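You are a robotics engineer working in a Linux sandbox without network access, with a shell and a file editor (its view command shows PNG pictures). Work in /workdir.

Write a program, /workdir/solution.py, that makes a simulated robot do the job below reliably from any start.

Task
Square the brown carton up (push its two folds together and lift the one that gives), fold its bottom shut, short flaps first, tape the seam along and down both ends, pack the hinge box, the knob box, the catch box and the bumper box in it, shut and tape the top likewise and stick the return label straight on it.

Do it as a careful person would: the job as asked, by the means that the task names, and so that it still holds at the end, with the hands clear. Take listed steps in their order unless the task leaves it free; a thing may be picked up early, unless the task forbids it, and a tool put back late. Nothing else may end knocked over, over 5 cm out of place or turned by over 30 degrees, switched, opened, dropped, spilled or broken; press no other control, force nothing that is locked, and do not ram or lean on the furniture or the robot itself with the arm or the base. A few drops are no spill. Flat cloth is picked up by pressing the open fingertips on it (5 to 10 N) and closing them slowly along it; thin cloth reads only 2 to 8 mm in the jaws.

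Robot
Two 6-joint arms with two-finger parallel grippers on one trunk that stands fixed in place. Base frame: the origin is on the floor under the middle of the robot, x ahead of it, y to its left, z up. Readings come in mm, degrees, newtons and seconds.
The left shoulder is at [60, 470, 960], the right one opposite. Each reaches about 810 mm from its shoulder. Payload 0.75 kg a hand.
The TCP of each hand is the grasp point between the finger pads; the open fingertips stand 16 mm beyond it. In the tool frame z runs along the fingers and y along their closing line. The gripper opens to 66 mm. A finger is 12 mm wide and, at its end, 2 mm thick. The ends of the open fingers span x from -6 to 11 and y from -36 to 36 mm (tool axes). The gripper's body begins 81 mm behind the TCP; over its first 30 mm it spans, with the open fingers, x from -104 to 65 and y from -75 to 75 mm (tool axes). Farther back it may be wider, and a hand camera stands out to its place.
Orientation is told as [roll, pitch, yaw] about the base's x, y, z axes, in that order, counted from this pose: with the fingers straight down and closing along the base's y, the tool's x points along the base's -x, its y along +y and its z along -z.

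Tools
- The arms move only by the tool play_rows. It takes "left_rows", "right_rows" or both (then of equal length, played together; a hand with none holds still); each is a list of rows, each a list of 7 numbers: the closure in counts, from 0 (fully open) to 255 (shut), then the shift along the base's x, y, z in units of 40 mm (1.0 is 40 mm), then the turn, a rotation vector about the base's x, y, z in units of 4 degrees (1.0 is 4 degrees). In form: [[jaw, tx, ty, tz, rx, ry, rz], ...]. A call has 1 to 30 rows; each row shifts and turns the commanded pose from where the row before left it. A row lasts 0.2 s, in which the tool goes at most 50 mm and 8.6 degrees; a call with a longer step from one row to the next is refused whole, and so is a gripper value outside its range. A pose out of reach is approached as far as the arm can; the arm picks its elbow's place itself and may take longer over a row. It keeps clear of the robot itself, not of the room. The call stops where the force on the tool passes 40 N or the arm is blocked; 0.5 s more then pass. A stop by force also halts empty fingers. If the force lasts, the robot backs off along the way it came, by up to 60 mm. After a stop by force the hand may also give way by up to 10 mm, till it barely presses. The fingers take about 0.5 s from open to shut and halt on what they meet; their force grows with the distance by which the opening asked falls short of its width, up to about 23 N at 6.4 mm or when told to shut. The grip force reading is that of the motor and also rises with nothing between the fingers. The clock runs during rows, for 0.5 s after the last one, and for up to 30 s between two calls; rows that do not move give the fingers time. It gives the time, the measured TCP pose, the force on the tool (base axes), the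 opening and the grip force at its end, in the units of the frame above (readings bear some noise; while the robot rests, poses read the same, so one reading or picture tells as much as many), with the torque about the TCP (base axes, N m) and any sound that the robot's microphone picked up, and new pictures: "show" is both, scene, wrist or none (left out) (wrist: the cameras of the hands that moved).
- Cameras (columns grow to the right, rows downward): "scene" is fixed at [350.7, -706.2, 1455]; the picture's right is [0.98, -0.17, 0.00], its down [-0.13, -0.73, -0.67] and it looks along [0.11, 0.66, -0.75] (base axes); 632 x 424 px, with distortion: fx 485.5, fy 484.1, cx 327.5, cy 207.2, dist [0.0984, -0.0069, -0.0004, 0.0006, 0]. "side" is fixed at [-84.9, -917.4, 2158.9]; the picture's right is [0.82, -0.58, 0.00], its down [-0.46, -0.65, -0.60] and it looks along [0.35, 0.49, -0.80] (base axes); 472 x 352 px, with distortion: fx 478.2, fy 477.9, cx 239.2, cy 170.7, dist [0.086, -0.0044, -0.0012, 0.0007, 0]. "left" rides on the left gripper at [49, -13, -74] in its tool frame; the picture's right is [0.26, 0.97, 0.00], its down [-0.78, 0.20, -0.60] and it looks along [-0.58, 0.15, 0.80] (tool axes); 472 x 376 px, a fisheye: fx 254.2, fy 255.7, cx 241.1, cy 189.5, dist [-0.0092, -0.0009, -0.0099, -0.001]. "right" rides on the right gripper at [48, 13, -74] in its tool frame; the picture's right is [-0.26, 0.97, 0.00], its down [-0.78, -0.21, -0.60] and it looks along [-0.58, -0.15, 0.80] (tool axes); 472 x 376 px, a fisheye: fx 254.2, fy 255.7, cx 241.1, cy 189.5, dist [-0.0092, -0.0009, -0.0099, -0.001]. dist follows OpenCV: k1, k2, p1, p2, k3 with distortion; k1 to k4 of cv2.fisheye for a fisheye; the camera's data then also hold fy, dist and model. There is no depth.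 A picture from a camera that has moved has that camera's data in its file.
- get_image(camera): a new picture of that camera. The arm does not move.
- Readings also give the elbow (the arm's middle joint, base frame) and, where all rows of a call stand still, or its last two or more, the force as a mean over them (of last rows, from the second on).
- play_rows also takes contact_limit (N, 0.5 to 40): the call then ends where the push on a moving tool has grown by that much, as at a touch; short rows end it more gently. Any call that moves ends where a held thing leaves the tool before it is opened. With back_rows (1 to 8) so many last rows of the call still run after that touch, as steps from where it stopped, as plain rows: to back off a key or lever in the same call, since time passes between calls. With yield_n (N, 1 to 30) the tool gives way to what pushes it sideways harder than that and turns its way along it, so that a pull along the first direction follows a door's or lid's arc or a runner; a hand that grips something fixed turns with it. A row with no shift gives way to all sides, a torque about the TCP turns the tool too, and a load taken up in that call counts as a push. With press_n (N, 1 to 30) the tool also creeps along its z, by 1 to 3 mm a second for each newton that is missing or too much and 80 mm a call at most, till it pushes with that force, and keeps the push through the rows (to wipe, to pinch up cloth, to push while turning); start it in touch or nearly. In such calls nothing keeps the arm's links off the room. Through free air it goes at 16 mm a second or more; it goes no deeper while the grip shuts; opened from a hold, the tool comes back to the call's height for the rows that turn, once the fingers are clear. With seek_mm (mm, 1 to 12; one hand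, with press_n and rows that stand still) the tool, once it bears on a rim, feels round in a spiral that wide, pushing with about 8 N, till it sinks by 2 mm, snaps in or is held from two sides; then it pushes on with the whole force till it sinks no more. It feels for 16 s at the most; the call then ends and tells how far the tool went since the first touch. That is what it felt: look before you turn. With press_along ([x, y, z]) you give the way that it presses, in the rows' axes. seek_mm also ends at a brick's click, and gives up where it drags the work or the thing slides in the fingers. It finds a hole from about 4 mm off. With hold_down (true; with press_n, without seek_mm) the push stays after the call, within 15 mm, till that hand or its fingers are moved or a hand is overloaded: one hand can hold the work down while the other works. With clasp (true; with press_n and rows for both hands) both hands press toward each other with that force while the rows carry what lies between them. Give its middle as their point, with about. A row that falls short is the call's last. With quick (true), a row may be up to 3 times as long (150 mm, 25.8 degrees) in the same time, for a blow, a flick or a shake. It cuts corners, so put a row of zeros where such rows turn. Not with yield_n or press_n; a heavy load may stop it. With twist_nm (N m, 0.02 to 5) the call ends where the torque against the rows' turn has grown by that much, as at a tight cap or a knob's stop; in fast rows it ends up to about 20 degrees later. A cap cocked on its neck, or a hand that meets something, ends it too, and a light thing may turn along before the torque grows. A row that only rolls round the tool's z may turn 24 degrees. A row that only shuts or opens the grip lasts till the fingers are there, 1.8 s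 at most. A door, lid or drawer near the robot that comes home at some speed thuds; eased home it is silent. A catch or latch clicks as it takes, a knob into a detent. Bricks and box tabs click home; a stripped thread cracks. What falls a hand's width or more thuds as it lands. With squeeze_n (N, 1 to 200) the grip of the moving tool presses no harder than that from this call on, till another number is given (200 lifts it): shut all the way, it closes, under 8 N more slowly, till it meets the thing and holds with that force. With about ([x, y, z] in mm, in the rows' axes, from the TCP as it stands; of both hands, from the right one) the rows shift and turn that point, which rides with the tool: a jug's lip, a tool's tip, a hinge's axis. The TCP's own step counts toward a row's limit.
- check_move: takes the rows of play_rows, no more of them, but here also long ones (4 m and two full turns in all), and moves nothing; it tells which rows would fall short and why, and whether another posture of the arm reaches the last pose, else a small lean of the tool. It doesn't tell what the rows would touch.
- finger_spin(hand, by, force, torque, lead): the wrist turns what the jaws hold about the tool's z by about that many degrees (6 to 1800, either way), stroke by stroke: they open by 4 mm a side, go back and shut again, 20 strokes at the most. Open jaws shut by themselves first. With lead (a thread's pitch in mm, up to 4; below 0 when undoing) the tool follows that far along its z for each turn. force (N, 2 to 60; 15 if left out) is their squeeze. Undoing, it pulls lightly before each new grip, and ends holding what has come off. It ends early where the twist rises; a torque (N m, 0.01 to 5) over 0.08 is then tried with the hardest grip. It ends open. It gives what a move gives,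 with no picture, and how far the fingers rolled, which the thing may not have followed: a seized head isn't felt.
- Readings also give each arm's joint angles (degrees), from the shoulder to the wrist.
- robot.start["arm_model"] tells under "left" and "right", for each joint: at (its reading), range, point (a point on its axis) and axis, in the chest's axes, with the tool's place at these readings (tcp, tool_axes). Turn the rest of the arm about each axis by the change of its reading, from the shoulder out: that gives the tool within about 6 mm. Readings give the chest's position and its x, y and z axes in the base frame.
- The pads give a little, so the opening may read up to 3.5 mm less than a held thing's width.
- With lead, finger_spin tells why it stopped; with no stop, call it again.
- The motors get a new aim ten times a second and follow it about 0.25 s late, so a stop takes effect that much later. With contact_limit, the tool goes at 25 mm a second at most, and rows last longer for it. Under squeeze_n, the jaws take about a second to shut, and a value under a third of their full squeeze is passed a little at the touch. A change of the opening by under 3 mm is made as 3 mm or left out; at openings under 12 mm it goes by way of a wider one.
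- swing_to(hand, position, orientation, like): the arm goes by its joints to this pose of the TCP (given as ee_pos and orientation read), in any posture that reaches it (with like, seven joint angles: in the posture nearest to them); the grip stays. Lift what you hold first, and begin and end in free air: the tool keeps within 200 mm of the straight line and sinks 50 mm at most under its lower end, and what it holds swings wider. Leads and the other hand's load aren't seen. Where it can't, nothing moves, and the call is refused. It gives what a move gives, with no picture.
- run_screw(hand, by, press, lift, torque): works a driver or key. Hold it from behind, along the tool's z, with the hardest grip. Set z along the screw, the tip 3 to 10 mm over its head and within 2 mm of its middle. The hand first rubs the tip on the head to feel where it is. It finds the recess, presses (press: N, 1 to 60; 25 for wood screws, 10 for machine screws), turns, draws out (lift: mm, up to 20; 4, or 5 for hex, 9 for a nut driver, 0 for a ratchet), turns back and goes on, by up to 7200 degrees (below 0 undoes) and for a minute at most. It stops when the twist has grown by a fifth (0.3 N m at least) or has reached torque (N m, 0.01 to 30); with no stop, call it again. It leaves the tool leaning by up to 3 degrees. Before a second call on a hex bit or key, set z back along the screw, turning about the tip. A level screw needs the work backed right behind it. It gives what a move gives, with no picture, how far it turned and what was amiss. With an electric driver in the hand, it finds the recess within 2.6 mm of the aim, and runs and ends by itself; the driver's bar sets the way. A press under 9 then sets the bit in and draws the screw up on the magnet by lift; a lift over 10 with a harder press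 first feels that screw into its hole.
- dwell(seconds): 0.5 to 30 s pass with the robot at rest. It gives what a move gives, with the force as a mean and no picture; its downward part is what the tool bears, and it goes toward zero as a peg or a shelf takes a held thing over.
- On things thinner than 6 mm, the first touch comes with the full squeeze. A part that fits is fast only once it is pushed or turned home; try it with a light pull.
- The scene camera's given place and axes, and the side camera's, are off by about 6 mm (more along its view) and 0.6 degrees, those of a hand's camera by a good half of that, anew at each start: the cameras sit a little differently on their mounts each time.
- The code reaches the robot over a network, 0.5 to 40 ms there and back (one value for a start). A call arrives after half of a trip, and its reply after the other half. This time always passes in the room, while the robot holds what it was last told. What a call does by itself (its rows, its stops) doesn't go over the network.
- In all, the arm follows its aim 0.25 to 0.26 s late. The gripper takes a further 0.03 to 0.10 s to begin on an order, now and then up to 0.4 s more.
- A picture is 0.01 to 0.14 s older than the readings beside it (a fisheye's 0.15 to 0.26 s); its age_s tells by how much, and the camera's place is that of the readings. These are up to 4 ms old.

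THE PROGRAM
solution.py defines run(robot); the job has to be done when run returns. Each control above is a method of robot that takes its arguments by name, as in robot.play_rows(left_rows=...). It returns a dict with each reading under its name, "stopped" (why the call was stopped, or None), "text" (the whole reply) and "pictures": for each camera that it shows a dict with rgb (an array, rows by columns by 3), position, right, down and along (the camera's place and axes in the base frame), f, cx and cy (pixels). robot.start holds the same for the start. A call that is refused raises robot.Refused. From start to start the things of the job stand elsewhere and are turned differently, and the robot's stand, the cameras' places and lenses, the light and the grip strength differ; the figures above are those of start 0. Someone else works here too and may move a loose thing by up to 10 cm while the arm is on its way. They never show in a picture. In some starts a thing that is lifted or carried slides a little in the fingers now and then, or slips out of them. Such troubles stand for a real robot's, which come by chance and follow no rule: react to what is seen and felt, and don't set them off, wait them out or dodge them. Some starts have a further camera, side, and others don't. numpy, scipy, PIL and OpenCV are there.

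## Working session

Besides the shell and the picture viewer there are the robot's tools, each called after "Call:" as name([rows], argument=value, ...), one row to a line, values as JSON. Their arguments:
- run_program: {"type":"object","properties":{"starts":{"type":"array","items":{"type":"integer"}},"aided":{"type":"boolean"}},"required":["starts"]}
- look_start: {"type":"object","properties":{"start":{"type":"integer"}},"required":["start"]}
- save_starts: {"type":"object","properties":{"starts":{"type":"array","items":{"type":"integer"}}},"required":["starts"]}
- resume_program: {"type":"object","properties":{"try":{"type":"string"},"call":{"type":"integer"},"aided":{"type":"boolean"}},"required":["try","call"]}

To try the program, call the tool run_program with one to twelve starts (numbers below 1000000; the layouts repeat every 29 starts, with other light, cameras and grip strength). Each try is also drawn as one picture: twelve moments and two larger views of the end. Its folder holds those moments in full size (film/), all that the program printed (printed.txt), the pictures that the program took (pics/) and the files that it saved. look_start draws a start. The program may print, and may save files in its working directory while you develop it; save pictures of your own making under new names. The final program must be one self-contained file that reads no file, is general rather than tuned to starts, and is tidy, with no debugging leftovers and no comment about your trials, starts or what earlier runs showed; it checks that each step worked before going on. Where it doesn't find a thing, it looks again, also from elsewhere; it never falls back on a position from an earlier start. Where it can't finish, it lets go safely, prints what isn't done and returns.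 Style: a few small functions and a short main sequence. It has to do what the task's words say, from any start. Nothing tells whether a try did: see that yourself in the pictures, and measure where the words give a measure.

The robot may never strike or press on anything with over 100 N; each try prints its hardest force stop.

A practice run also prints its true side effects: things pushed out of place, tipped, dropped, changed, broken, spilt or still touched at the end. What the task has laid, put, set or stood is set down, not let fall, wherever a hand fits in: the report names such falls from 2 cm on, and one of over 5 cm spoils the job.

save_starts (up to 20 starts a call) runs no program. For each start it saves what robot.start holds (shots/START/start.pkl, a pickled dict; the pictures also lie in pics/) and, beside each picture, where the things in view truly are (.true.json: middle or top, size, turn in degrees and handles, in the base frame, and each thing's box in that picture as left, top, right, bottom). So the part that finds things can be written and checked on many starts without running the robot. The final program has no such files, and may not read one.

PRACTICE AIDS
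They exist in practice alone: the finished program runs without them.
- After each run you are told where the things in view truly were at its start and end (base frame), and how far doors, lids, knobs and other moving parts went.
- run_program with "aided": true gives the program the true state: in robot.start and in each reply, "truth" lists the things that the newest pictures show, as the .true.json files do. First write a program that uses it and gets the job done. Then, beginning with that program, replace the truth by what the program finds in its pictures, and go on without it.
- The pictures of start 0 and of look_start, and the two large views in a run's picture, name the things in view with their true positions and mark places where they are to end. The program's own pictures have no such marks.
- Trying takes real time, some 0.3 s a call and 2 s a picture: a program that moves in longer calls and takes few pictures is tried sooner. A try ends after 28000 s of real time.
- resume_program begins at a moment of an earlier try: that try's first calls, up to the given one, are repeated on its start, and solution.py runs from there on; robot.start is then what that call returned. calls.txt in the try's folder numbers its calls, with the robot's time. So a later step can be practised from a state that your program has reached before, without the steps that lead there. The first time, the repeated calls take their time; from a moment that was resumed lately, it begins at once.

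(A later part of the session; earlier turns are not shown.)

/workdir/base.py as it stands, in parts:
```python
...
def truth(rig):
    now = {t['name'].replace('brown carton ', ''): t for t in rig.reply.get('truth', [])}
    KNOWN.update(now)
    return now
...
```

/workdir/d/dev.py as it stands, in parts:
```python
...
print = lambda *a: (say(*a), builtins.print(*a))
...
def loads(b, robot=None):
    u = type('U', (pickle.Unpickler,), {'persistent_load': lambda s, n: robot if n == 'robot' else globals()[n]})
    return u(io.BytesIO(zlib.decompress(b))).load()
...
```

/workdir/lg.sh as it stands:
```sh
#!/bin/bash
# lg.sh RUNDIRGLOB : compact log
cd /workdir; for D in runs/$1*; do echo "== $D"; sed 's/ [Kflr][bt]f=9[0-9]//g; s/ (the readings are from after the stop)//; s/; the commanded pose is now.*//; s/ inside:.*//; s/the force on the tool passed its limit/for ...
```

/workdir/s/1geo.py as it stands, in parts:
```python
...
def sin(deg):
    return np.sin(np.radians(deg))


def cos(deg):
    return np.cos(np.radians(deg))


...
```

```bash
cd /workdir; W=130 ./lg.sh 110_start3 | grep -v ' rd \|held ' | head -90
```

```text
== runs/110_start3
  #21 pick l knob True w51.5 ('in tool', '-3,3,20', 't', 0)
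[carry knob] #25 t=50  rw=2 carton:450,-135,742 y-90
  #31 pick l hinge True w49.5 ('in tool', '1,3,13', 't', 0)
[carry hinge] #35 t=73  rw=2 carton:450,-135,742 y-90
[draw_nearer catch] #43 t=95  rw=2 carton:450,-135,742 y-90
[draw_nearer catch] #50 t=111  rw=2 carton:450,-135,742 y-90
  #56 pick l catch True w43.1 ('in tool', '3,1,15', 't', 0)
[carry catch] #60 t=131  rw=2 carton:450,-135,742 y-90
[make_room] #60 t=131  rw=2 carton:450,-135,742 y-90
[bring_round] #73 t=155  lw=2 carton:484,-110,742 y-108
[square] #87 t=194  lw=87 carton:497,-109,742 y-112
[stand_up] #105 t=220  lw=85 carton:318,-122,866 y-49 t90
[fold_short_flaps] #123 t=255  lw=88 carton:320,-125,866 y-50 t90
  #130 !! hands (6, 4) slack (11, 'r', 6)
  #132 !! hands (10, 0) slack (13, 'r', 0)
[fold_long_flaps] #132 t=278  Kbf=53 fbf=53 lw=88 carton:320,-123,866 y-51 t90
[take_gun] #144 t=299  Kbf=53 fbf=53 lw=88 carton:320,-123,866 y-51 t90
[lay_tape] #193 t=364  lw=87 carton:321,-122,866 y-51 t90
  #194 leave_carton:4 {'heard': 'snap'}
[put_gun] #202 t=390  lw=87 carton:321,-122,866 y-51 t90
   tape 46,43,43,49,55,66,74,77,80,81,81 | 87,84,83,83 | 32,34,36,36
[lay_down] #218 t=413  lw=87 carton:347,-105,895 y-49 t180
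[stand_up] #231 t=435  lw=87 carton:427,-20,792 y-50 t90
[open_wide] #252 t=474  ftf=-52 lw=87 carton:452,-88,792 y-50 t90
  #259 pick l catch True w43.1 ('in tool', '1,-1,12', 't', 0)
[carry catch] #263 t=496  ftf=-52 lw=87 carton:452,-88,792 y-50 t90
  #270 pick r catch True w43.1 ('in tool', '14,5,9', 't', 0)
[pack_box catch] #282 t=530  ftf=-52 lw=87 carton:453,-88,792 y-50 t90
  #289 pick l bumper True w38.3 ('in tool', '-1,2,11', 't', 1)
[carry bumper] #293 t=553  ftf=-52 lw=87 carton:453,-88,792 y-50 t90
  #300 pick r bumper True w38.3 ('in tool', '9,6,6', 't', 1)
[pack_box bumper] #312 t=588  ftf=-52 lw=87 carton:453,-88,792 y-50 t90
  #319 pick l hinge True w49.5 ('in tool', '-1,-2,15', 't', 0)
[carry hinge] #323 t=611  ftf=-52 lw=87 carton:453,-88,792 y-50 t90
  #330 pick r hinge True w49.5 ('in tool', '23,5,6', 't', 0)
[pack_box hinge] #342 t=646  ftf=-52 lw=87 carton:453,-88,792 y-50 t90
  #349 pick l knob True w51.5 ('in tool', '-1,-1,20', 't', 0)
[carry knob] #353 t=669  ftf=-52 lw=87 carton:453,-88,792 y-50 t90
  #360 pick r knob True w51.5 ('in tool', '21,5,12', 't', 0)
[pack_box knob] #370 t=698  ftf=-52 lw=87 carton:453,-88,792 y-51 t90
  #383 !! hands (99, 0) slack (0, 'l', 1)
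[fold_short_flaps] #395 t=757  ftf=-52 lw=87 rtf=89 carton:435,-28,792 y-51 t90
  #403 !! hands (6, 4) slack (0, 'r', 6)
  #405 !! hands (11, 0) slack (1, 'r', 0)
[fold_long_flaps] #405 t=800  Ktf=4 ftf=53 lw=88 rtf=89 carton:472,4,792 y-49 t90
  #418 !! hands (99, 0) slack (0, 'l', 1)
  #425 !! hands (6, 4) slack (0, 'r', 6)
  #427 !! hands (11, 0) slack (1, 'r', 0)
[fold_long_flaps] #427 t=847  Ktf=4 ftf=53 lw=88 rtf=89 carton:478,6,792 y-54 t90
  #440 !! hands (99, 0) slack (0, 'l', 1)
  #447 !! hands (6, 4) slack (0, 'r', 5)
  #449 !! hands (11, 0) slack (0, 'r', 0)
[fold_long_flaps] #449 t=894  Ktf=4 ftf=53 lw=88 rtf=89 carton:470,5,792 y-50 t90
  #462 !! hands (99, 0) slack (0, 'l', 1)
  #469 !! hands (6, 4) slack (0, 'r', 5)
  #471 !! hands (11, 0) slack (0, 'r', 0)
[fold_long_flaps] #471 t=940  Ktf=4 ftf=53 lw=88 rtf=89 carton:473,5,792 y-54 t90
  #484 !! hands (99, 0) slack (0, 'l', 1)
  #491 !! hands (6, 4) slack (0, 'r', 5)
  #493 !! hands (11, 0) slack (0, 'r', 0)
[fold_long_flaps] #493 t=986  Ktf=4 ftf=53 lw=88 rtf=89 carton:481,9,792 y-54 t90
Trying again: the flaps do not stay folded.
  #509 !! hands (99, 0) slack (0, 'l', 1)
  #516 !! hands (6, 4) slack (0, 'r', 6)
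  #518 !! hands (11, 0) slack (1, 'r', 0)
[fold_long_flaps] #518 t=1038  Ktf=4 ftf=53 lw=88 rtf=89 carton:479,4,792 y-54 t90
  #531 !! hands (99, 0) slack (0, 'l', 1)
  #538 !! hands (6, 4) slack (0, 'r', 6)
  #540 !! hands (11, 0) slack (1, 'r', 0)
[fold_long_flaps] #540 t=1084  Ktf=4 ftf=53 lw=88 rtf=89 carton:477,6,792 y-54 t90
  #553 !! hands (99, 0) slack (0, 'l', 1)
  #560 !! hands (6, 4) slack (0, 'r', 5)
  #562 !! hands (11, 0) slack (0, 'r', 0)
[fold_long_flaps] #562 t=1130  Ktf=4 ftf=53 lw=88 rtf=89 carton:474,5,792 y-53 t90
  #575 !! hands (99, 0) slack (0, 'l', 1)
  #582 !! hands (6, 4) slack (0, 'r', 6)
  #584 !! hands (11, 0) slack (1, 'r', 0)
[fold_long_flaps] #584 t=1175  Ktf=4 ftf=53 lw=87 rtf=89 carton:474,6,792 y-52 t90
  #597 !! hands (99, 0) slack (0, 'l', 1)
  #604 !! hands (6, 4) slack (0, 'r', 5)
  #606 !! hands (11, 0) slack (0, 'r', 0)
[fold_long_flaps] #606 t=1221  Ktf=4 ftf=53 lw=87 rtf=89 carton:471,9,792 y-52 t90
  #619 !! hands (99, 0) slack (0, 'l', 1)
  #626 !! hands (6, 4) slack (0, 'r', 5)
  #628 !! hands (11, 0) slack (0, 'r', 0)
[fold_long_flaps] #628 t=1266  Ktf=4 ftf=53 lw=87 rtf=89 carton:479,8,792 y-52 t90
Trying again: the flaps do not stay folded.
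  #644 !! hands (99, 0) slack (0, 'l', 1)
  #651 !! hands (6, 4) slack (0, 'r', 5)
```

```bash
cd /workdir; ls runs/110_start3/pics | sed -n '1,400p' | awk -F_ '{printf "%s_%s ", $1, $2}' | sed 's/\.png//g; s/[0-9]*_[a-z]*\.json //g' | fold -w 200 | tail -8; cat mont.py; cat tl.py
```

```text
9_side 151_left 152_right 153_scene 154_side 161_left 162_right 163_scene 164_side 167_right 176_right 178_left 179_scene 180_side 185_right 188_right 190_right 192_right 194_right 195_right 197_right
 199_right 201_right 203_right 208_right 210_right 211_right 213_right 215_right 217_right 219_right 221_right 223_right 236_left 237_right 238_scene 239_side 247_left 248_right 249_scene 250_side 252
_left 253_right 254_scene 255_side 266_left 267_right 268_scene 269_side 283_left 284_right 285_scene 286_side 289_left 301_right 307_right 308_scene 309_side 320_left 332_right 339_right 340_scene 34
1_side 352_left 364_right 370_right 371_scene 372_side 383_left 395_right 401_right 402_scene 403_side 411_left 412_right 413_scene 414_side 424_left 425_right 426_scene 427_side 436_left 437_right 43
8_scene 439_side 447_left 448_right 449_scene 450_side 460_left 461_right 462_scene 463_side 469_left 470_right 471_scene 472_side 482_left 483_right 484_scene 485_side 491_left 492_right 493_scene 49
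4_side 504_left 505_right 506_scene 507_side 513_left 514_right 515_scene 516_side 526_left 527_right 528_scene 529_side 538_left 539_right 540_scene 541_side 551_left 552_right 553_scene 554_side 560
_left 561_right 562_scene 563_side 573_left 574_right 575_scene 576_side 582_left 583_right 584_scene 585_side 595_left 596_right 597_scene 598_side 604_left 605_right 606_scene 607_side 617_left 618_
right 619_scene 620_side 626_left 627_right 628_scene 629_side 639_left 640_right 641_scene 642_side 648_left import sys,cv2,numpy as np,glob
# mont.py out cols scale files...   (hand pictures are turned upright)
out,cols,sc=sys.argv[1],int(sys.argv[2]),float(sys.argv[3]); fs=sys.argv[4:]
ims=[]
for f in fs:
    im=cv2.imread(f)
    if im is None: continue
    if 'left' in f.split('/')[-1] or 'right' in f.split('/')[-1]: im=cv2.rotate(im,cv2.ROTATE_180)
    im=cv2.resize(im,None,fx=sc,fy=sc,interpolation=cv2.INTER_CUBIC if sc>1 else cv2.INTER_AREA)
    cv2.putText(im,f.split('/')[-1][:-4],(3,14),0,0.5,(0,0,0),3);cv2.putText(im,f.split('/')[-1][:-4],(3,14),0,0.5,(0,255,255),1)
    ims.append(im)
H=max(i.shape[0] for i in ims);W=max(i.shape[1] for i in ims)
ims=[cv2.copyMakeBorder(i,0,H-i.shape[0],0,W-i.shape[1],0) for i in ims]
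while len(ims)%cols: ims.append(ims[0]*0)
cv2.imwrite(out,np.vstack([np.hstack(ims[i:i+cols]) for i in range(0,len(ims),cols)]))
import json,sys,glob
D=sorted(glob.glob('runs/'+sys.argv[1]+'*'))[-1]; a,b=int(sys.argv[2]),int(sys.argv[3]); hands=sys.argv[4] if len(sys.argv)>4 else 'lr'
f=lambda v:','.join('%.0f'%x for x in v)
for l in open(D+'/truth.jsonl'):
    r=json.loads(l)
    if a<=r['call']<=b:
        T={t['name'].replace('brown carton ',''):t for t in r['truth'] or []}; i=T.get('inside')
        print(r['call'],r['where'][0],r['cam'] or ''.join(r['hands']),r['heard'] or '',r.get('time_s',''),*[h[0]+':'+f(r[h+'_ee_pos'])+' F'+f(r[h+'_contact_force'])+' w%.0f'%r[h+'_gripper_width'] for h in ('left','right') if h[0] in hands and h+'_ee_pos' in r], i and ('in '+f(i['top'])+' y%.0f'%i['yaw']) or '')
```

```bash
cd /workdir; P=runs/110_start3/pics; python3 mont.py v/a.png 3 0.8 $P/411_left.png $P/412_right.png $P/413_scene.png $P/436_left.png $P/437_right.png $P/438_scene.png; python3 tl.py 110_start3 370 410
```

```text
370 stow:28 r  698.2 l:342,302,1021 F1,0,0 w66 r:422,-122,974 F1,-0,-3 w62 in 394,-137,748 y-51
371 view_carton:1 lr  702.0 l:268,14,1064 F-2,5,-2 w66 r:275,-264,1082 F2,3,2 w66 in 394,-137,748 y-51
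372 view_carton:2 left   in 394,-137,748 y-51
373 view_carton:2 right   in 394,-137,748 y-51
374 view_carton:2 scene   in 394,-137,748 y-51
375 view_carton:2 side   in 394,-137,748 y-51
376 carry_carton:3 lr  708.1 l:291,-20,907 F-1,-1,2 w0 r:506,-271,913 F1,-0,2 w0 in 394,-137,748 y-51
377 carry_carton:4 lr  709.8 l:301,-36,843 F-2,4,2 w0 r:492,-252,839 F1,-0,1 w0 in 394,-137,748 y-51
378 carry_carton:5 lr  711.8 l:313,-54,840 F-7,8,-2 w0 r:481,-242,839 F9,-6,0 w0 in 396,-142,748 y-50
379 carry_carton:8 lr  713.1 l:313,-54,840 F-6,7,-3 w0 r:481,-242,839 F7,-6,0 w0 in 396,-142,749 y-51
380 carry_carton:8 lr  714.8 l:302,-21,839 F-3,-2,-3 w0 r:470,-210,839 F12,-4,0 w0 in 385,-110,748 y-51
381 carry_carton:8 lr  716.5 l:292,12,839 F-3,-1,-4 w0 r:458,-178,839 F6,-8,-1 w0 
382 carry_carton:8 lr  717.9 l:292,12,839 F-3,-1,-3 w0 r:458,-178,839 F6,-6,-0 w0 
383 carry_carton:12 lr  720.8 l:266,47,927 F1,-3,-3 w0 r:485,-204,924 F0,0,-4 w0 
384 view_carton:1 lr  724.8 l:248,80,1061 F-0,-2,-3 w66 r:252,-200,1082 F3,4,2 w66 
385 view_carton:2 left   
386 view_carton:2 right   
387 view_carton:2 scene   
388 view_carton:2 side   in 374,-75,748 y-51
389 fold_short_flaps:9 lr  731.2 l:266,61,895 F-0,-1,1 w66 r:492,-217,900 F1,-0,2 w66 in 374,-75,748 y-51
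390 fold_short_flaps:10 lr  734.8 l:315,-4,813 F0,-1,4 w62 r:447,-157,809 F0,1,5 w62 in 374,-75,748 y-51
391 fold_short_flaps:14 lr  736.0 l:314,-4,802 F0,-0,4 w52 r:444,-155,800 F-1,-0,5 w52 in 374,-75,748 y-51
392 fold_short_flaps:14 lr  737.1 l:313,-2,800 F0,0,1 w41 r:444,-155,798 F1,2,4 w40 in 375,-76,748 y-51
393 fold_short_flaps:15   752.7 l:312,-1,798 F-1,-0,4 w37 r:444,-156,798 F1,1,6 w40 in 375,-76,748 y-51
394 fold_short_flaps:17 lr  755.8 l:265,59,904 F3,-5,-2 w66 r:494,-216,903 F-7,-3,-1 w66 in 375,-76,748 y-51
395 fold_short_flaps:18 lr  756.7 l:266,59,904 F2,-4,0 w66 r:494,-216,902 F-3,-2,1 w66 in 375,-76,748 y-51
396 view_carton:1 lr  760.9 l:251,73,1061 F1,-5,2 w66 r:255,-205,1079 F3,4,2 w66 in 375,-76,748 y-51
397 view_carton:2 left   in 375,-76,748 y-51
398 view_carton:2 right   in 375,-76,748 y-51
399 view_carton:2 scene   in 375,-76,748 y-51
400 view_carton:2 side   
401 fold_long_flaps:5 lr  767.0 l:488,22,867 F1,0,2 w0 r:296,-154,912 F1,0,2 w0 
402 fold_long_flaps:7 l  768.9 l:456,-9,905 F9,-5,-3 w0 r:295,-154,912 F0,0,2 w0 
403 fold_long_flaps:8 lr  772.5 l:394,-53,847 F-2,3,13 w0 r:349,-114,853 F-8,-9,18 w0 
404 fold_long_flaps:9   798.0 l:394,-53,847 F-2,2,11 w0 r:350,-114,853 F-8,-8,17 w0 
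405 fold_long_flaps:11 lr  800.4 l:408,-49,934 F-0,-1,-4 w0 r:343,-116,937 F-1,0,-5 w0 
406 view_carton:1 lr  803.4 l:254,74,1065 F2,-4,2 w66 r:256,-201,1085 F0,1,-3 w66 
407 view_carton:2 left   
408 view_carton:2 right   
409 view_carton:2 scene   
410 view_carton:2 side   
```

View /workdir/v/a.png

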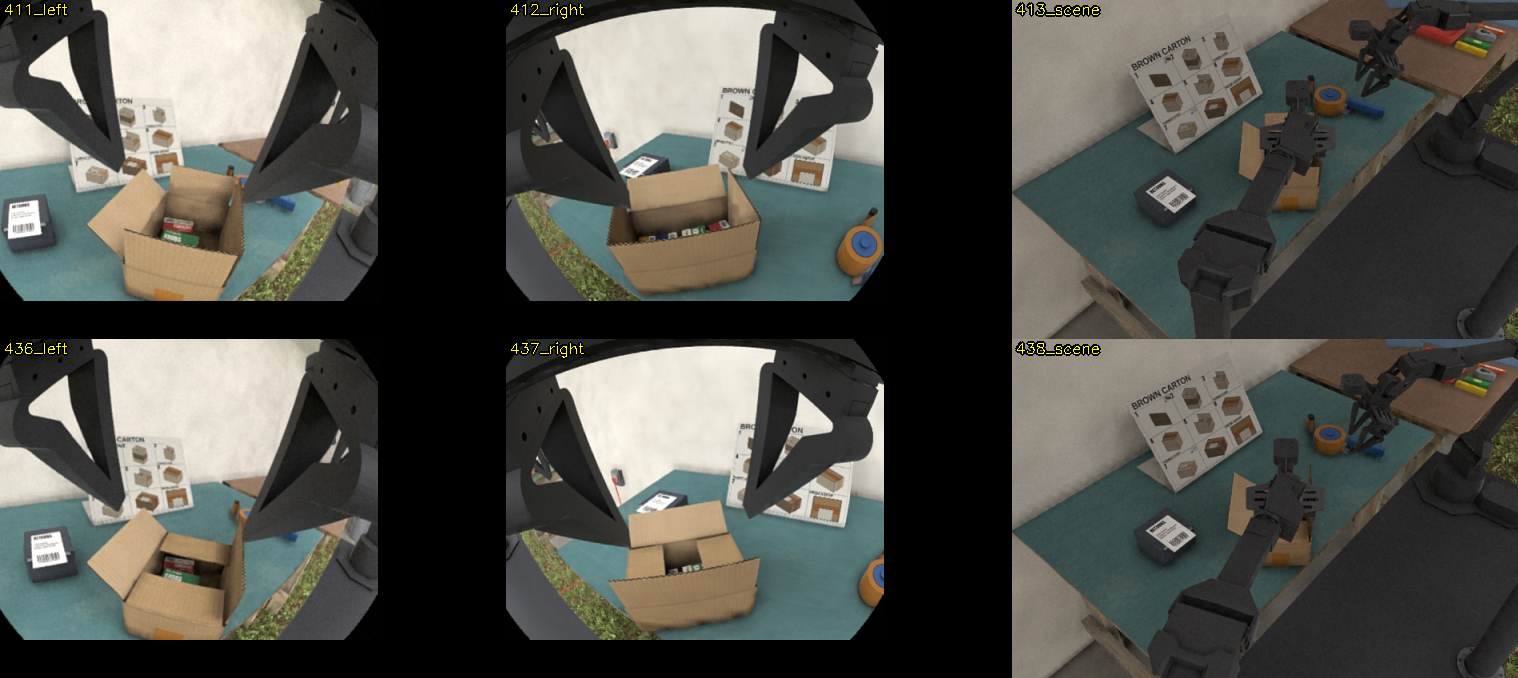

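```bash
cd /workdir; P=runs/110_start3/pics; python3 mont.py v/a.png 2 1.3 $P/436_left.png $P/437_right.png $P/447_left.png $P/448_right.png; python3 - <<'E'
import json
for l in open('/workdir/runs/110_start3/truth.jsonl'):
    r=json.loads(l)
    if r['call'] in (397,398,403,404,405,407,408):
        print(r['call'],[(t['name'].replace('brown carton ',''),t.get('now'),[round(x) for x in t.get('centre',t.get('top'))]) for t in r['truth'] if 'flap' in t['name'] or 'wall' in t['name'] or 'box' in t['name']])
E
```

```text
397 [('hinge box', None, [359, -39, 762]), ('knob box', None, [403, -86, 766]), ('catch box', None, [453, -123, 761]), ('bumper box', None, [346, 11, 759]), ('back top flap', -1.1, [319, -130, 881]), ('left top flap', 89.6, [332, -20, 839]), ('left wall', 87.4, [307, 8, 792]), ('front top flap', -52.4, [458, -9, 866]), ('right top flap', 88.9, [422, -137, 840]), ('back wall', 92.6, [319, -129, 792]), ('right wall', 87.4, [447, -166, 792]), ('back bottom flap', 90.0, [349, -106, 742]), ('right bottom flap', 89.7, [422, -137, 745])]
398 [('hinge box', None, [359, -39, 762]), ('knob box', None, [403, -86, 766]), ('catch box', None, [453, -123, 761]), ('back top flap', -1.1, [319, -130, 881]), ('left top flap', 89.6, [332, -20, 839]), ('left wall', 87.4, [307, 8, 792]), ('front top flap', -52.4, [458, -9, 866]), ('right top flap', 88.9, [422, -137, 840]), ('back wall', 92.6, [319, -129, 792]), ('right wall', 87.4, [447, -166, 792]), ('back bottom flap', 90.0, [349, -106, 742]), ('right bottom flap', 89.7, [422, -137, 745])]
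403 [('hinge box', None, [394, -12, 762]), ('knob box', None, [439, -58, 766]), ('catch box', None, [490, -93, 761]), ('back top flap', 3.5, [358, -102, 881]), ('front top flap', 90.3, [440, -23, 843]), ('back wall', 92.6, [356, -103, 792]), ('left top flap', 90.0, [366, 6, 839]), ('right top flap', 90.1, [459, -108, 839]), ('back bottom flap', 90.0, [385, -78, 742]), ('left wall', 87.4, [340, 34, 792]), ('right bottom flap', 89.7, [459, -108, 745]), ('right wall', 87.4, [485, -136, 792])]
404 [('hinge box', None, [394, -12, 762]), ('knob box', None, [439, -57, 766]), ('catch box', None, [490, -93, 761]), ('back top flap', 3.5, [358, -101, 881]), ('front top flap', 90.3, [440, -23, 843]), ('back wall', 92.5, [357, -103, 792]), ('left top flap', 90.0, [366, 7, 839]), ('right top flap', 90.2, [460, -107, 839]), ('back bottom flap', 90.1, [386, -78, 742]), ('left wall', 87.5, [340, 35, 792]), ('right bottom flap', 89.7, [460, -107, 745]), ('right wall', 87.5, [486, -136, 792])]
405 [('hinge box', None, [397, -11, 762]), ('knob box', None, [442, -55, 766]), ('catch box', None, [494, -91, 761]), ('back top flap', 3.5, [362, -101, 881]), ('front top flap', 52.6, [449, -16, 866]), ('left top flap', 89.6, [368, 7, 839]), ('right top flap', 88.8, [463, -106, 840]), ('back wall', 92.5, [360, -102, 792]), ('left wall', 87.5, [342, 35, 792]), ('right wall', 87.5, [490, -133, 792]), ('back bottom flap', 90.0, [389, -77, 742]), ('right bottom flap', 89.7, [463, -106, 745])]
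407 [('hinge box', None, [397, -11, 762]), ('knob box', None, [442, -55, 766]), ('catch box', None, [494, -91, 761]), ('back top flap', 3.5, [362, -101, 881]), ('left top flap', 89.6, [368, 7, 839]), ('left wall', 87.5, [342, 35, 792]), ('front top flap', 52.6, [449, -16, 866]), ('back wall', 92.5, [360, -102, 792]), ('right top flap', 88.8, [463, -106, 840]), ('right wall', 87.5, [490, -133, 792]), ('back bottom flap', 90.0, [389, -77, 742]), ('right bottom flap', 89.7, [463, -106, 745])]
408 [('knob box', None, [442, -55, 766]), ('catch box', None, [494, -91, 761]), ('back top flap', 3.5, [362, -101, 881]), ('left top flap', 89.6, [368, 7, 839]), ('left wall', 87.5, [342, 35, 792]), ('front top flap', 52.6, [449, -16, 866]), ('back wall', 92.5, [360, -102, 792]), ('right top flap', 88.8, [463, -106, 840]), ('right wall', 87.5, [490, -133, 792]), ('back bottom flap', 90.0, [389, -77, 742]), ('right bottom flap', 89.7, [463, -106, 745])]
```

View /workdir/v/a.png

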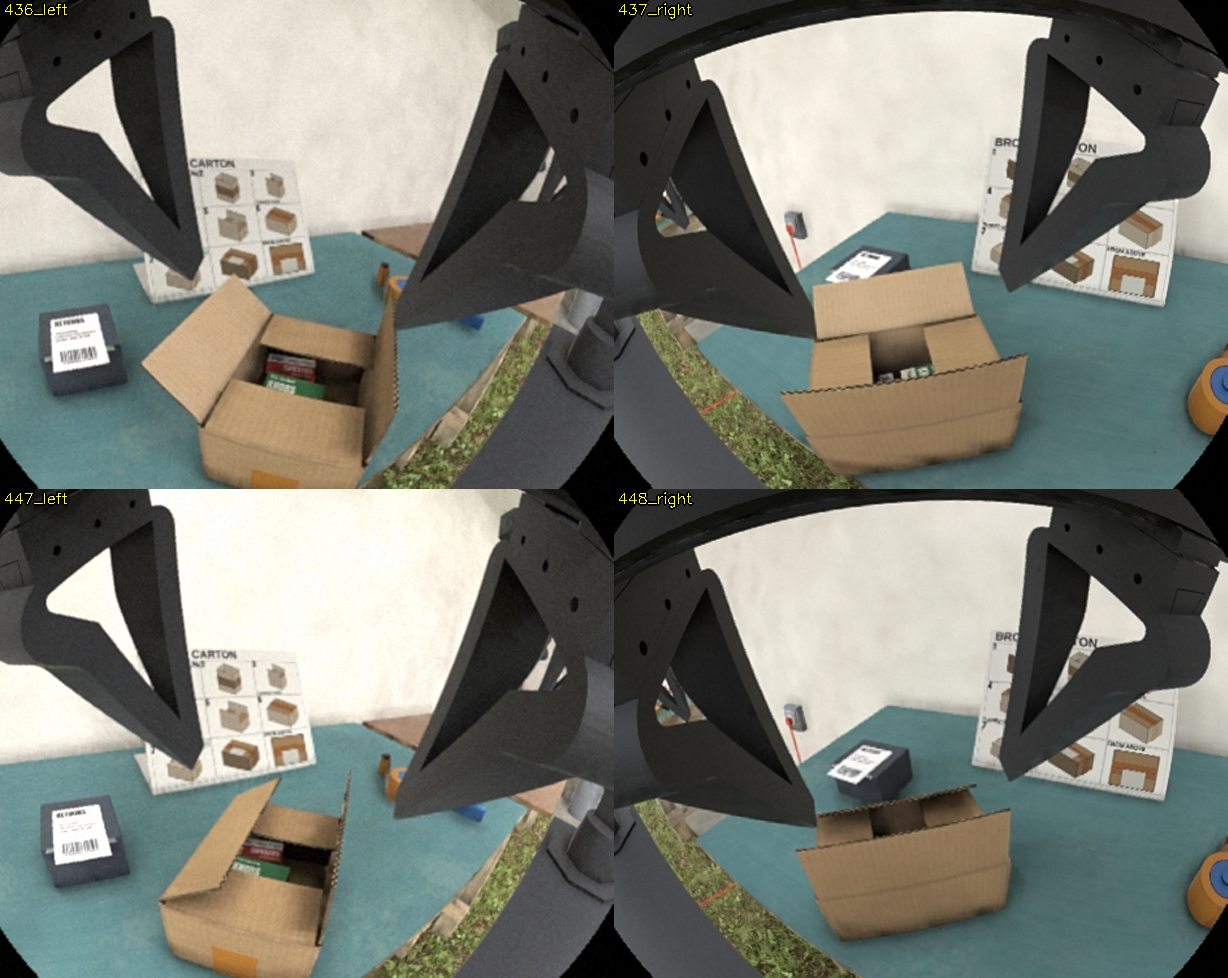

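```bash
cd /workdir; for d in runs/110_* runs/101_*; do echo $d $(stat -c '%y' $d/ck_0.bin $d/log.txt $d/printed.txt $d/pics/001_* 2>/dev/null| cut -c12-19) $(wc -l < $d/calls.txt) $(ls $d/pics/*.png | wc -l); done; ls runs/110_start8/pics | grep png | tr '\n' ' '; python3 tl.py 110_start8 14 46 l
```

```text
runs/110_start0 04:26:03 05:03:32 05:03:32 679 221
runs/110_start3 04:25:29 05:13:29 05:13:29 766 255
runs/110_start5 04:25:31 04:33:31 04:33:31 196 75
runs/110_start7 04:26:02 04:36:32 04:36:32 258 105
runs/110_start8 04:25:30 04:27:45 04:27:45 50 19
runs/110_start9 04:25:31 04:49:26 04:49:26 472 147
runs/101_start0 01:54:29 02:03:44 02:03:44 261 90
runs/101_start1 01:54:02 02:02:34 02:02:34 235 86
runs/101_start2 01:53:58 02:03:05 02:03:05 238 80
runs/101_start3 01:54:02 02:05:03 02:05:03 309 107
runs/101_start4 01:53:58 02:07:17 02:07:17 356 124
runs/101_start5 01:54:31 02:07:13 02:07:13 365 121
000_left.png 000_right.png 000_scene.png 000_side.png 002_left.png 003_right.png 006_left.png 007_right.png 009_left.png 010_right.png 013_left.png 014_right.png 015_scene.png 016_side.png 021_left.png 029_left.png 032_left.png 043_left.png 054_left.png 14 look_round:5 side   in 334,-169,818 y-65
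15 park:3 r  31.4 l:312,-10,959 F-1,2,0 w66 in 334,-169,818 y-65
16 hover:2 l  37.4 l:514,145,904 F-4,3,-1 w66 in 334,-169,818 y-65
17 hover:3 left   
18 pick_box:8 l  39.4 l:507,142,808 F1,-1,2 w66 
19 pick_box:9 l  40.8 l:508,140,763 F-4,2,2 w66 
20 pick_box:10 l  42.4 l:509,140,763 F-3,2,2 w0 
21 pick_box:12 l  44.0 l:509,140,762 F-3,2,2 w66 
22 pick_box:13 l  45.3 l:511,139,826 F2,-1,-4 w66 
23 hover:2 l  48.4 l:512,140,899 F-0,0,-4 w66 
24 hover:3 left   
25 hover:2 l  55.2 l:513,136,883 F7,-5,-1 w66 
26 hover:3 left   
27 pick_box:8 l  57.3 l:534,88,818 F-6,4,7 w64 
28 withdraw:10 l  58.5 l:533,88,818 F-6,4,6 w64 
29 withdraw:11 l  61.0 l:533,100,946 F2,-1,-4 w66 
30 withdraw:10 r  62.2 l:533,100,946 F1,-1,-2 w66 
31 withdraw:11 r  63.8 l:533,100,947 F2,-2,-2 w66 
32 park:3 lr  67.5 l:338,304,1021 F3,-3,1 w66 
33 hover:2 l  72.6 l:516,139,884 F-6,3,1 w66 
34 hover:3 left   
35 pick_box:8 l  74.5 l:534,86,816 F-27,20,18 w62 
36 pick_box:9 l  75.4 l:533,84,815 F-6,5,7 w64 
37 withdraw:10 l  76.7 l:532,85,816 F-8,4,1 w65 
38 withdraw:11 l  79.3 l:533,97,946 F1,-1,-4 w66 
39 withdraw:10 r  80.4 l:533,96,946 F2,-2,-3 w66 
40 withdraw:11 r  82.0 l:533,97,947 F2,-2,-3 w66 
41 park:3 lr  85.8 l:338,305,1024 F4,-3,1 w66 
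42 hover:2 l  90.8 l:516,137,882 F-5,2,-0 w66 
43 hover:3 left   
44 pick_box:8 l  92.7 l:533,87,813 F-20,15,10 w63 
45 pick_box:9 l  93.7 l:533,86,813 F-6,3,7 w64 
46 withdraw:10 l  94.8 l:533,86,814 F-5,3,5 w64 
```

```bash
cd /workdir; P=runs/110_start8/pics; python3 mont.py v/a.png 3 0.9 $P/000_scene.png $P/021_left.png $P/029_left.png; python3 - <<'E'
import json
for l in open('/workdir/runs/110_start8/truth.jsonl'):
    r=json.loads(l)
    if r['call'] in (14,17,18,19,20,24,27,46):
        print(r['call'],r.get('left_orientation'),[(t['name'].replace('brown carton ',''),[round(x) for x in t.get('centre',t.get('top'))],round(t['yaw']),t.get('size')) for t in r['truth'] if 'carton' not in t['name'] and (r['call']==14 or 'bumper' in t['name'] or 'label' in t['name'])])
E
```

```text
14 None [('hinge box', [313, 222, 755], -168, [92.0, 50.0, 30.0]), ('knob box', [487, 284, 760], -27, [78.0, 52.0, 40.0]), ('catch box', [561, -43, 754], 134, [70.0, 44.0, 28.0]), ('bumper box', [510, 140, 752], -95, [60.0, 40.0, 24.0]), ('return label', [633, 124, 815], -98, [76.0, 114.0, 0.0]), ('blue tape gun', [552, -515, 769], 21, [307.0, 125.0, 58.0])]
17 None [('bumper box', [510, 140, 752], -95, [60.0, 40.0, 24.0]), ('return label', [633, 124, 815], -98, [76.0, 114.0, 0.0]), ('label feeder', [659, 120, 777], -98, [120.0, 118.0, 75.0])]
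18 [0.4, -3.0, 84.3] [('bumper box', [538, 79, 752], -89, [60.0, 40.0, 24.0]), ('return label', [633, 124, 815], -98, [76.0, 114.0, 0.0]), ('label feeder', [659, 120, 777], -98, [120.0, 118.0, 75.0])]
19 [0.6, -3.1, 84.1] [('bumper box', [538, 79, 752], -89, [60.0, 40.0, 24.0]), ('return label', [633, 124, 815], -98, [76.0, 114.0, 0.0]), ('label feeder', [659, 120, 777], -98, [120.0, 118.0, 75.0])]
20 [0.4, -3.0, 84.1] [('bumper box', [538, 79, 752], -89, [60.0, 40.0, 24.0]), ('return label', [633, 124, 815], -98, [76.0, 114.0, 0.0]), ('label feeder', [659, 120, 777], -98, [120.0, 118.0, 75.0])]
24 None [('bumper box', [538, 79, 752], -89, [60.0, 40.0, 24.0]), ('return label', [633, 124, 815], -98, [76.0, 114.0, 0.0]), ('label feeder', [659, 120, 777], -98, [120.0, 118.0, 75.0])]
27 [7.1, -21.1, -91.8] [('bumper box', [538, 79, 752], -89, [60.0, 40.0, 24.0]), ('return label', [633, 124, 816], -98, [76.0, 114.0, 0.0]), ('label feeder', [659, 120, 777], -98, [120.0, 118.0, 75.0])]
46 [7.5, -21.0, -92.4] [('bumper box', [538, 79, 752], -89, [60.0, 40.0, 24.0]), ('return label', [634, 123, 816], -97, [76.0, 114.0, 0.0]), ('label feeder', [659, 120, 777], -97, [120.0, 118.0, 75.0])]
```

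View /workdir/v/a.png

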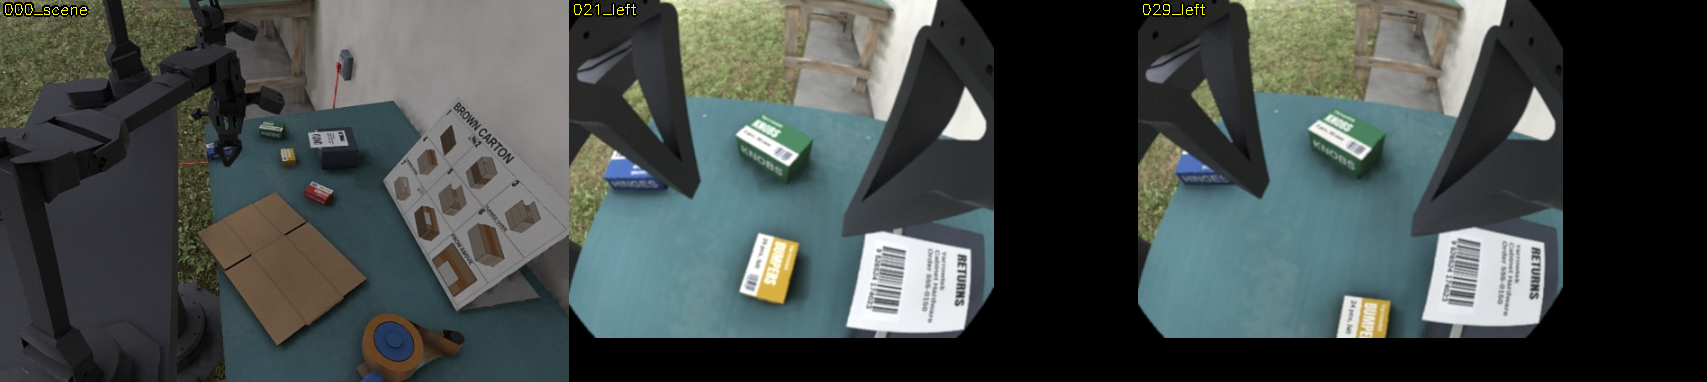

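```bash
cd /workdir; W=170 ./lg.sh 110_start9 | grep -v ' rd \|held \|!! hands' | sed -n '1,200p' | tail -42; cat runs/110_start9/printed.txt | tail -5 | cut -c1-300; ls runs/110_start9 | grep -v '^ck_\|^find_'
```

```text
[bring_round] #93 t=184  lw=2 carton:483,-154,742 y-118
[square] #107 t=223  lw=83 carton:495,-154,742 y-121
[stand_up] #125 t=252  lw=81 carton:312,-129,866 y-49 t90
[fold_short_flaps] #143 t=285  lbf=106 lw=87 rbf=106 carton:314,-130,866 y-48 t90
[fold_long_flaps] #152 t=308  Kbf=53 fbf=53 ftf=2 lw=87 carton:312,-133,866 y-48 t90
[take_gun] #164 t=330  Kbf=53 fbf=53 lw=87 carton:312,-133,866 y-48 t90
[lay_tape] #213 t=395  lw=87 carton:312,-131,866 y-48 t90
  #214 leave_carton:4 {'heard': 'snap'}
[put_gun] #222 t=423  lw=87 carton:312,-132,866 y-48 t90
   tape 64,66,68,68,69,69,70,70,72,60,33 | 86,86,87,86 | 32,34,35,38
[lay_down] #238 t=446  lw=87 carton:338,-115,895 y-49 t180
[stand_up] #251 t=469  lw=87 carton:431,-26,792 y-50 t90
[open_wide] #272 t=508  ftf=-52 lw=87 carton:452,-93,792 y-51 t90
  #279 pick l catch True w43.2 ('in tool', '-3,-0,13', 't', 0)
[carry catch] #283 t=532  ftf=-52 lw=87 carton:452,-93,792 y-51 t90
  #290 pick r catch True w43.0 ('in tool', '15,0,9', 't', 0)
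[pack_box catch] #302 t=567  ftf=-52 lw=87 carton:470,-109,792 y-51 t90
  #309 pick l bumper True w38.1 ('in tool', '1,0,12', 't', 0)
[carry bumper] #313 t=591  ftf=-52 lw=87 carton:470,-109,792 y-51 t90
  #320 pick r bumper True w38.1 ('in tool', '9,0,3', 't', 0)
[pack_box bumper] #332 t=627  ftf=-52 lw=87 carton:470,-109,792 y-50 t90
  #339 pick l hinge True w49.4 ('in tool', '0,-1,14', 't', 0)
[carry hinge] #343 t=651  ftf=-52 lw=87 carton:470,-109,792 y-50 t90
  #350 pick r hinge True w49.4 ('in tool', '23,0,5', 't', 0)
[pack_box hinge] #362 t=686  ftf=-52 lw=87 carton:470,-109,792 y-50 t90
  #369 pick l knob True w51.4 ('in tool', '-3,-0,17', 't', 0)
[carry knob] #373 t=709  ftf=-52 lw=87 carton:470,-109,792 y-50 t90
  #380 pick r knob True w51.4 ('in tool', '25,0,10', 't', 0)
[pack_box knob] #390 t=739  ftf=-52 lw=87 carton:471,-107,792 y-50 t90
[fold_short_flaps] #415 t=798  ftf=-52 ltf=87 lw=87 rtf=73 carton:435,-29,792 y-52 t90
  #423 STOP ['fold_long_flaps:8', 'shut:9'] row 15 (right hand): force at 44 N; the command
  FAILED fold_long_flaps a move was stopped: row 15 (right hand): force at 44 N
[fold_long_flaps] #423 t=814  ftf=17 ltf=88 lw=87 rtf=73 carton:466,-13,792 y-58 t90
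Trying again: a move was stopped: row 15 (right hand): force at 44 N
  #446 STOP ['fold_long_flaps:8', 'shut:9'] row 16 (right hand): force at 47 N; the command
  FAILED fold_long_flaps a move was stopped: row 16 (right hand): force at 47 N
[fold_long_flaps] #446 t=858  ftf=17 ltf=88 lw=87 rtf=73 carton:464,-14,792 y-58 t90
Trying again: a move was stopped: row 16 (right hand): force at 47 N
  #469 STOP ['fold_long_flaps:8', 'shut:9'] row 16 (right hand): force at 47 N; the command
  FAILED fold_long_flaps a move was stopped: row 16 (right hand): force at 47 N
[fold_long_flaps] #469 t=901  ftf=17 ltf=88 lw=87 rtf=73 carton:465,-14,792 y-58 t90
Gave up because a move was stopped: row 16 (right hand): force at 47 N
Trying again: a move was stopped: stopped in row 15 (right hand): the force on the tool passed its limit at 44 N (the readings are from after the stop); the commanded pose is now the measured one.
Trying again: a move was stopped: stopped in row 16 (right hand): the force on the tool passed its limit at 47 N (the readings are from after the stop); the commanded pose is now the measured one.
Gave up because a move was stopped: stopped in row 16 (right hand): the force on the tool passed its limit at 47 N (the readings are from after the stop); the commanded pose is now the measured one. Not done: shut and tape the top, stick the label on.
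calls.txt
film
film.png
log.txt
pics
printed.txt
solution.py
truth.jsonl
```

```bash
cd /workdir; python3 - <<'E'
import json
for run,a,b in (('110_start9',378,392),('110_start0',378,402)):
  print(run)
  for l in open(f'/workdir/runs/{run}/truth.jsonl'):
    r=json.loads(l)
    if a<=r['call']<=b and not r['cam']:
        print(r['call'],r['where'][0],r['heard'],[round(x) for x in r.get('right_ee_pos',[])],r.get('right_gripper_width'),[(t['name'][0],[round(x) for x in t.get('centre',t.get('top'))],round(t['yaw']),t['tilt']) for t in r['truth'] if 'box' in t['name'] and ('knob' in t['name'] or r['call'] in (392,400))])
E
grep 'pack_box' runs/110_start0/log.txt | cut -c1-60
```

```text
110_start9
378 pick_box:9 None [344, 93, 778] 65.9 [('k', [334, 80, 760], 54, 0)]
379 pick_box:10 None [344, 93, 778] 51.4 [('k', [335, 78, 760], 54, 0)]
380 pick_box:13 None [344, 93, 836] 51.4 [('k', [335, 78, 818], 54, 0)]
381 stow:7 None [435, -139, 983] 51.4 [('k', [422, -150, 966], 40, 1)]
385 stow:11 None [439, -141, 977] 51.4 [('k', [425, -152, 959], 40, 0)]
386 stow:15 None [451, -157, 834] 51.4 [('k', [439, -170, 817], 39, 0)]
387 stow:17 None [459, -148, 809] 51.5 [('k', [447, -162, 794], 40, 2)]
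388 stow:19 None [455, -152, 791] 61.9 [('k', [445, -163, 787], 40, 27)]
389 stow:20 None [452, -154, 815] 61.9 [('k', [441, -166, 811], 41, 26)]
390 stow:28 None [438, -137, 974] 61.9 [('k', [426, -146, 969], 41, 26)]
391 view_carton:1 None [294, -288, 1086] 65.9 [('k', [428, -199, 773], 61, 90)]
110_start0
378 carry:11 None [339, -385, 1017] 66.0 [('k', [460, 200, 760], -112, 0)]
379 carry:13 None [339, -385, 1017] 66.0 [('k', [460, 200, 760], -112, 0)]
380 carry:14 None [339, -385, 1017] 66.0 [('k', [460, 200, 760], -112, 0)]
381 carry:15 None [339, -385, 1016] 66.0 [('k', [460, 200, 760], -112, 0)]
382 park:3 None [338, -385, 1016] 66.0 [('k', [460, 200, 760], -112, 0)]
383 hover:2 None [339, 62, 894] 66.0 [('k', [460, 200, 760], -112, 0)]
385 pick_box:8 None [358, 105, 813] 66.0 [('k', [460, 200, 760], -112, 0)]
386 pick_box:9 None [355, 105, 767] 66.0 [('k', [460, 200, 760], -112, 0)]
387 pick_box:10 None [356, 105, 766] 43.4 [('k', [460, 200, 760], -112, 0)]
388 pick_box:13 None [355, 106, 828] 43.4 [('k', [460, 200, 760], -112, 0)]
389 stow:7 None [425, -126, 976] 43.4 [('k', [460, 200, 760], -112, 0)]
393 stow:11 None [424, -125, 966] 43.4 [('k', [460, 200, 760], -112, 0)]
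394 stow:15 None [439, -142, 824] 43.4 [('k', [460, 200, 760], -112, 0)]
395 stow:17 None [439, -143, 774] 43.4 [('k', [460, 200, 760], -112, 0)]
396 stow:19 None [439, -143, 774] 54.3 [('k', [460, 200, 760], -112, 0)]
397 stow:20 None [440, -142, 807] 54.3 [('k', [460, 200, 760], -112, 0)]
398 stow:25 None [441, -142, 808] 0.0 [('k', [460, 200, 760], -112, 0)]
399 stow:26 None [416, -128, 816] 0.0 [('k', [460, 200, 760], -112, 0)]
400 stow:28 None [424, -124, 965] 0.0 [('h', [357, 273, 755], 89, 0), ('k', [460, 200, 760], -112, 0), ('c', [476, -191, 761], -131, 0), ('b', [546, 325, 752], -33, 0)]
401 park:3 None [339, -385, 1020] 65.5 [('k', [460, 200, 760], -112, 0)]
402 hover:2 None [339, -385, 1019] 65.5 [('k', [460, 200, 760], -112, 0)]
[pack_box catch] #400 t=725  fbf=90 ftf=-48 lbf=93 lw=88 car
[pack_box bumper] #430 t=784  fbf=90 ftf=-48 lbf=90 lw=88 ca
[pack_box hinge] #460 t=842  fbf=90 ftf=-48 lbf=90 lw=88 rbf
[pack_box knob] #488 t=892  fbf=90 ftf=-48 lbf=90 lw=88 cart
```

```bash
cd /workdir; cat > pk.py <<'E'
import json,sys,numpy as np,glob
for D in sorted(glob.glob('runs/'+sys.argv[1]+'*')):
  print(D[5:]); I=None
  for l in open(D+'/truth.jsonl'):
    r=json.loads(l)
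    T={t['name'].replace('brown carton ',''):t for t in r['truth'] or []}
    if 'left wall' in T and 'right wall' in T:
        p,q=np.array(T['left wall']['centre']),np.array(T['right wall']['centre']); I=((p+q)/2,np.arctan2(*(q-p)[1::-1]))
    if r['where'][0].startswith('stow') and not r['cam'] and I and (len(sys.argv)>2 or r['where'][0]==last):
        c,a=I; u=np.array([np.cos(a),np.sin(a)]); v=np.array([-u[1],u[0]]); f=lambda p:'%.0f,%.0f,%.0f'%((np.array(p[:2])-c[:2])@u,(np.array(p[:2])-c[:2])@v,p[2]-740)
        print(' ',r['call'],r['where'][0][5:],'C%.0f,%.0f'%tuple(c[:2]),'tcp',f(r['right_ee_pos']),'w%.0f'%r['right_gripper_width'],*[n[0]+':'+f(t['centre'])+' y%.0f'%((t['yaw']-np.degrees(a))%180-90)+(' t%d'%t['tilt'] if t['tilt'] else '') for n,t in T.items() if n.endswith(' box') and np.linalg.norm(np.array(t['centre'][:2])-c[:2])<120])
    last='stow:28'
E
python3 pk.py 110_start9 all; python3 pk.py 110_start3;  python3 pk.py 110_start0
```

```text
110_start9
  291 7 C395,-145 tcp 3,32,237 w43 c:3,23,223 y0 t1
  295 11 C395,-145 tcp -0,32,223 w43 c:0,22,210 y0
  296 15 C395,-145 tcp 19,30,82 w43 c:21,21,69 y0
  297 17 C395,-144 tcp 23,34,34 w43 c:27,24,21 y1
  298 19 C395,-144 tcp 23,34,34 w54 c:25,25,20 y-0 t6
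  299 20 C395,-144 tcp 23,35,64 w54 c:25,25,20 y-0 t6
  300 25 C395,-144 tcp 23,35,66 w0 c:25,25,20 y-0 t6
  301 26 C395,-144 tcp -1,25,75 w0 c:85,32,21 y10
  302 28 C413,-160 tcp -21,30,223 w0 c:62,28,21 y10
  321 7 C413,-160 tcp -23,30,232 w38 c:62,28,21 y10 b:-23,25,226 y2
  325 11 C413,-160 tcp -0,33,221 w38 c:62,28,21 y10 b:0,28,216 y1
  326 15 C413,-160 tcp -29,30,77 w38 c:62,28,21 y10 b:-26,25,71 y1 t1
  327 17 C413,-160 tcp -30,32,26 w38 c:62,28,21 y10 b:-26,27,20 y1
  328 19 C413,-160 tcp -29,32,25 w50 c:62,28,21 y10 b:-25,27,18 y1 t8
  329 20 C413,-160 tcp -29,33,59 w50 c:62,28,21 y10 b:-25,27,18 y1 t8
  330 25 C413,-160 tcp -29,34,61 w0 c:62,28,21 y10 b:-25,27,18 y1 t8
  331 26 C412,-160 tcp -3,26,73 w0 c:61,28,21 y10 b:-86,32,19 y-8
  332 28 C412,-160 tcp -1,34,217 w0 c:61,28,21 y10 b:-86,32,19 y-8
  351 7 C412,-160 tcp 2,32,236 w49 h:2,13,224 y0 t1 c:61,28,21 y10 b:-86,32,19 y-8
  355 11 C412,-160 tcp 1,32,226 w49 h:1,14,213 y0 c:61,28,21 y10 b:-86,32,19 y-8
  356 15 C412,-160 tcp -33,31,82 w49 h:-31,13,70 y0 t1 c:61,28,21 y10 b:-86,32,19 y-8
  357 17 C412,-160 tcp -31,31,35 w49 h:-29,13,23 y0 c:61,28,21 y10 b:-86,32,19 y-8
  358 19 C412,-160 tcp -31,31,35 w60 h:-26,13,21 y0 t6 c:61,28,21 y10 b:-86,32,19 y-8
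  359 20 C412,-160 tcp -31,33,70 w60 h:-26,13,21 y0 t6 c:61,28,21 y10 b:-86,32,19 y-8
  360 25 C412,-160 tcp -30,33,71 w0 h:-26,13,21 y0 t6 c:61,28,21 y10 b:-86,32,19 y-8
  361 26 C412,-160 tcp -4,24,77 w0 h:-41,14,22 y5 c:61,28,21 y10 b:-90,31,19 y0
  362 28 C412,-160 tcp 1,34,228 w0 h:-41,14,22 y5 c:61,28,21 y10 b:-90,31,19 y0
  381 7 C412,-160 tcp -2,31,243 w51 h:-41,14,22 y5 k:-2,14,226 y0 t1 c:61,28,21 y10
  385 11 C412,-160 tcp 2,32,237 w51 h:-41,14,22 y5 k:2,15,219 y0 c:61,28,21 y10 b:-90,31,19 y0
  386 15 C412,-160 tcp 22,32,94 w51 h:-41,14,22 y5 k:25,14,77 y-1 c:61,28,21 y10 b:-90,31,19 y0
  387 17 C412,-160 tcp 21,43,69 w52 h:-41,15,22 y6 k:24,25,54 y0 t2 c:61,32,21 y10 t1 b:-89,32,19 y1
  388 19 C414,-160 tcp 20,36,51 w62 h:-41,14,22 y6 k:22,21,47 y-0 t27 c:64,29,21 y10 b:-90,31,19 y1
  389 20 C414,-160 tcp 20,32,75 w62 h:-42,14,22 y6 k:22,16,71 y1 t26 c:64,29,21 y10 b:-90,31,19 y1
  390 28 C414,-160 tcp -2,33,234 w62 h:-42,14,22 y6 k:-3,18,229 y1 t26 c:64,29,21 y10 b:-90,31,19 y1
110_start3
  282 28 C396,-140 tcp 1,30,218 w0 c:82,31,21 y11
  312 28 C396,-140 tcp 3,33,216 w0 c:82,31,21 y11 b:-84,32,19 y-8
  342 28 C396,-140 tcp 4,30,226 w0 h:-42,11,22 y3 c:82,31,21 y11 b:-89,31,19 y-1
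  370 28 C396,-140 tcp 3,32,234 w62 h:-42,11,22 y3 k:22,15,26 y2 t5 c:82,32,21 y10 b:-89,31,19 y-1
110_start0
  400 28 C423,-168 tcp -33,29,225 w0 c:51,27,21 y10
  430 28 C423,-168 tcp -5,33,222 w0 c:51,26,21 y9 b:-86,32,19 y-8
  460 28 C423,-168 tcp -3,34,228 w0 h:-43,18,22 y1 c:52,26,21 y10 b:-89,32,19 y-1
  488 28 C427,-166 tcp -6,29,238 w62 h:-44,19,22 y1 k:12,13,42 y5 t43 c:55,27,21 y9 b:-89,33,19 y-1
```

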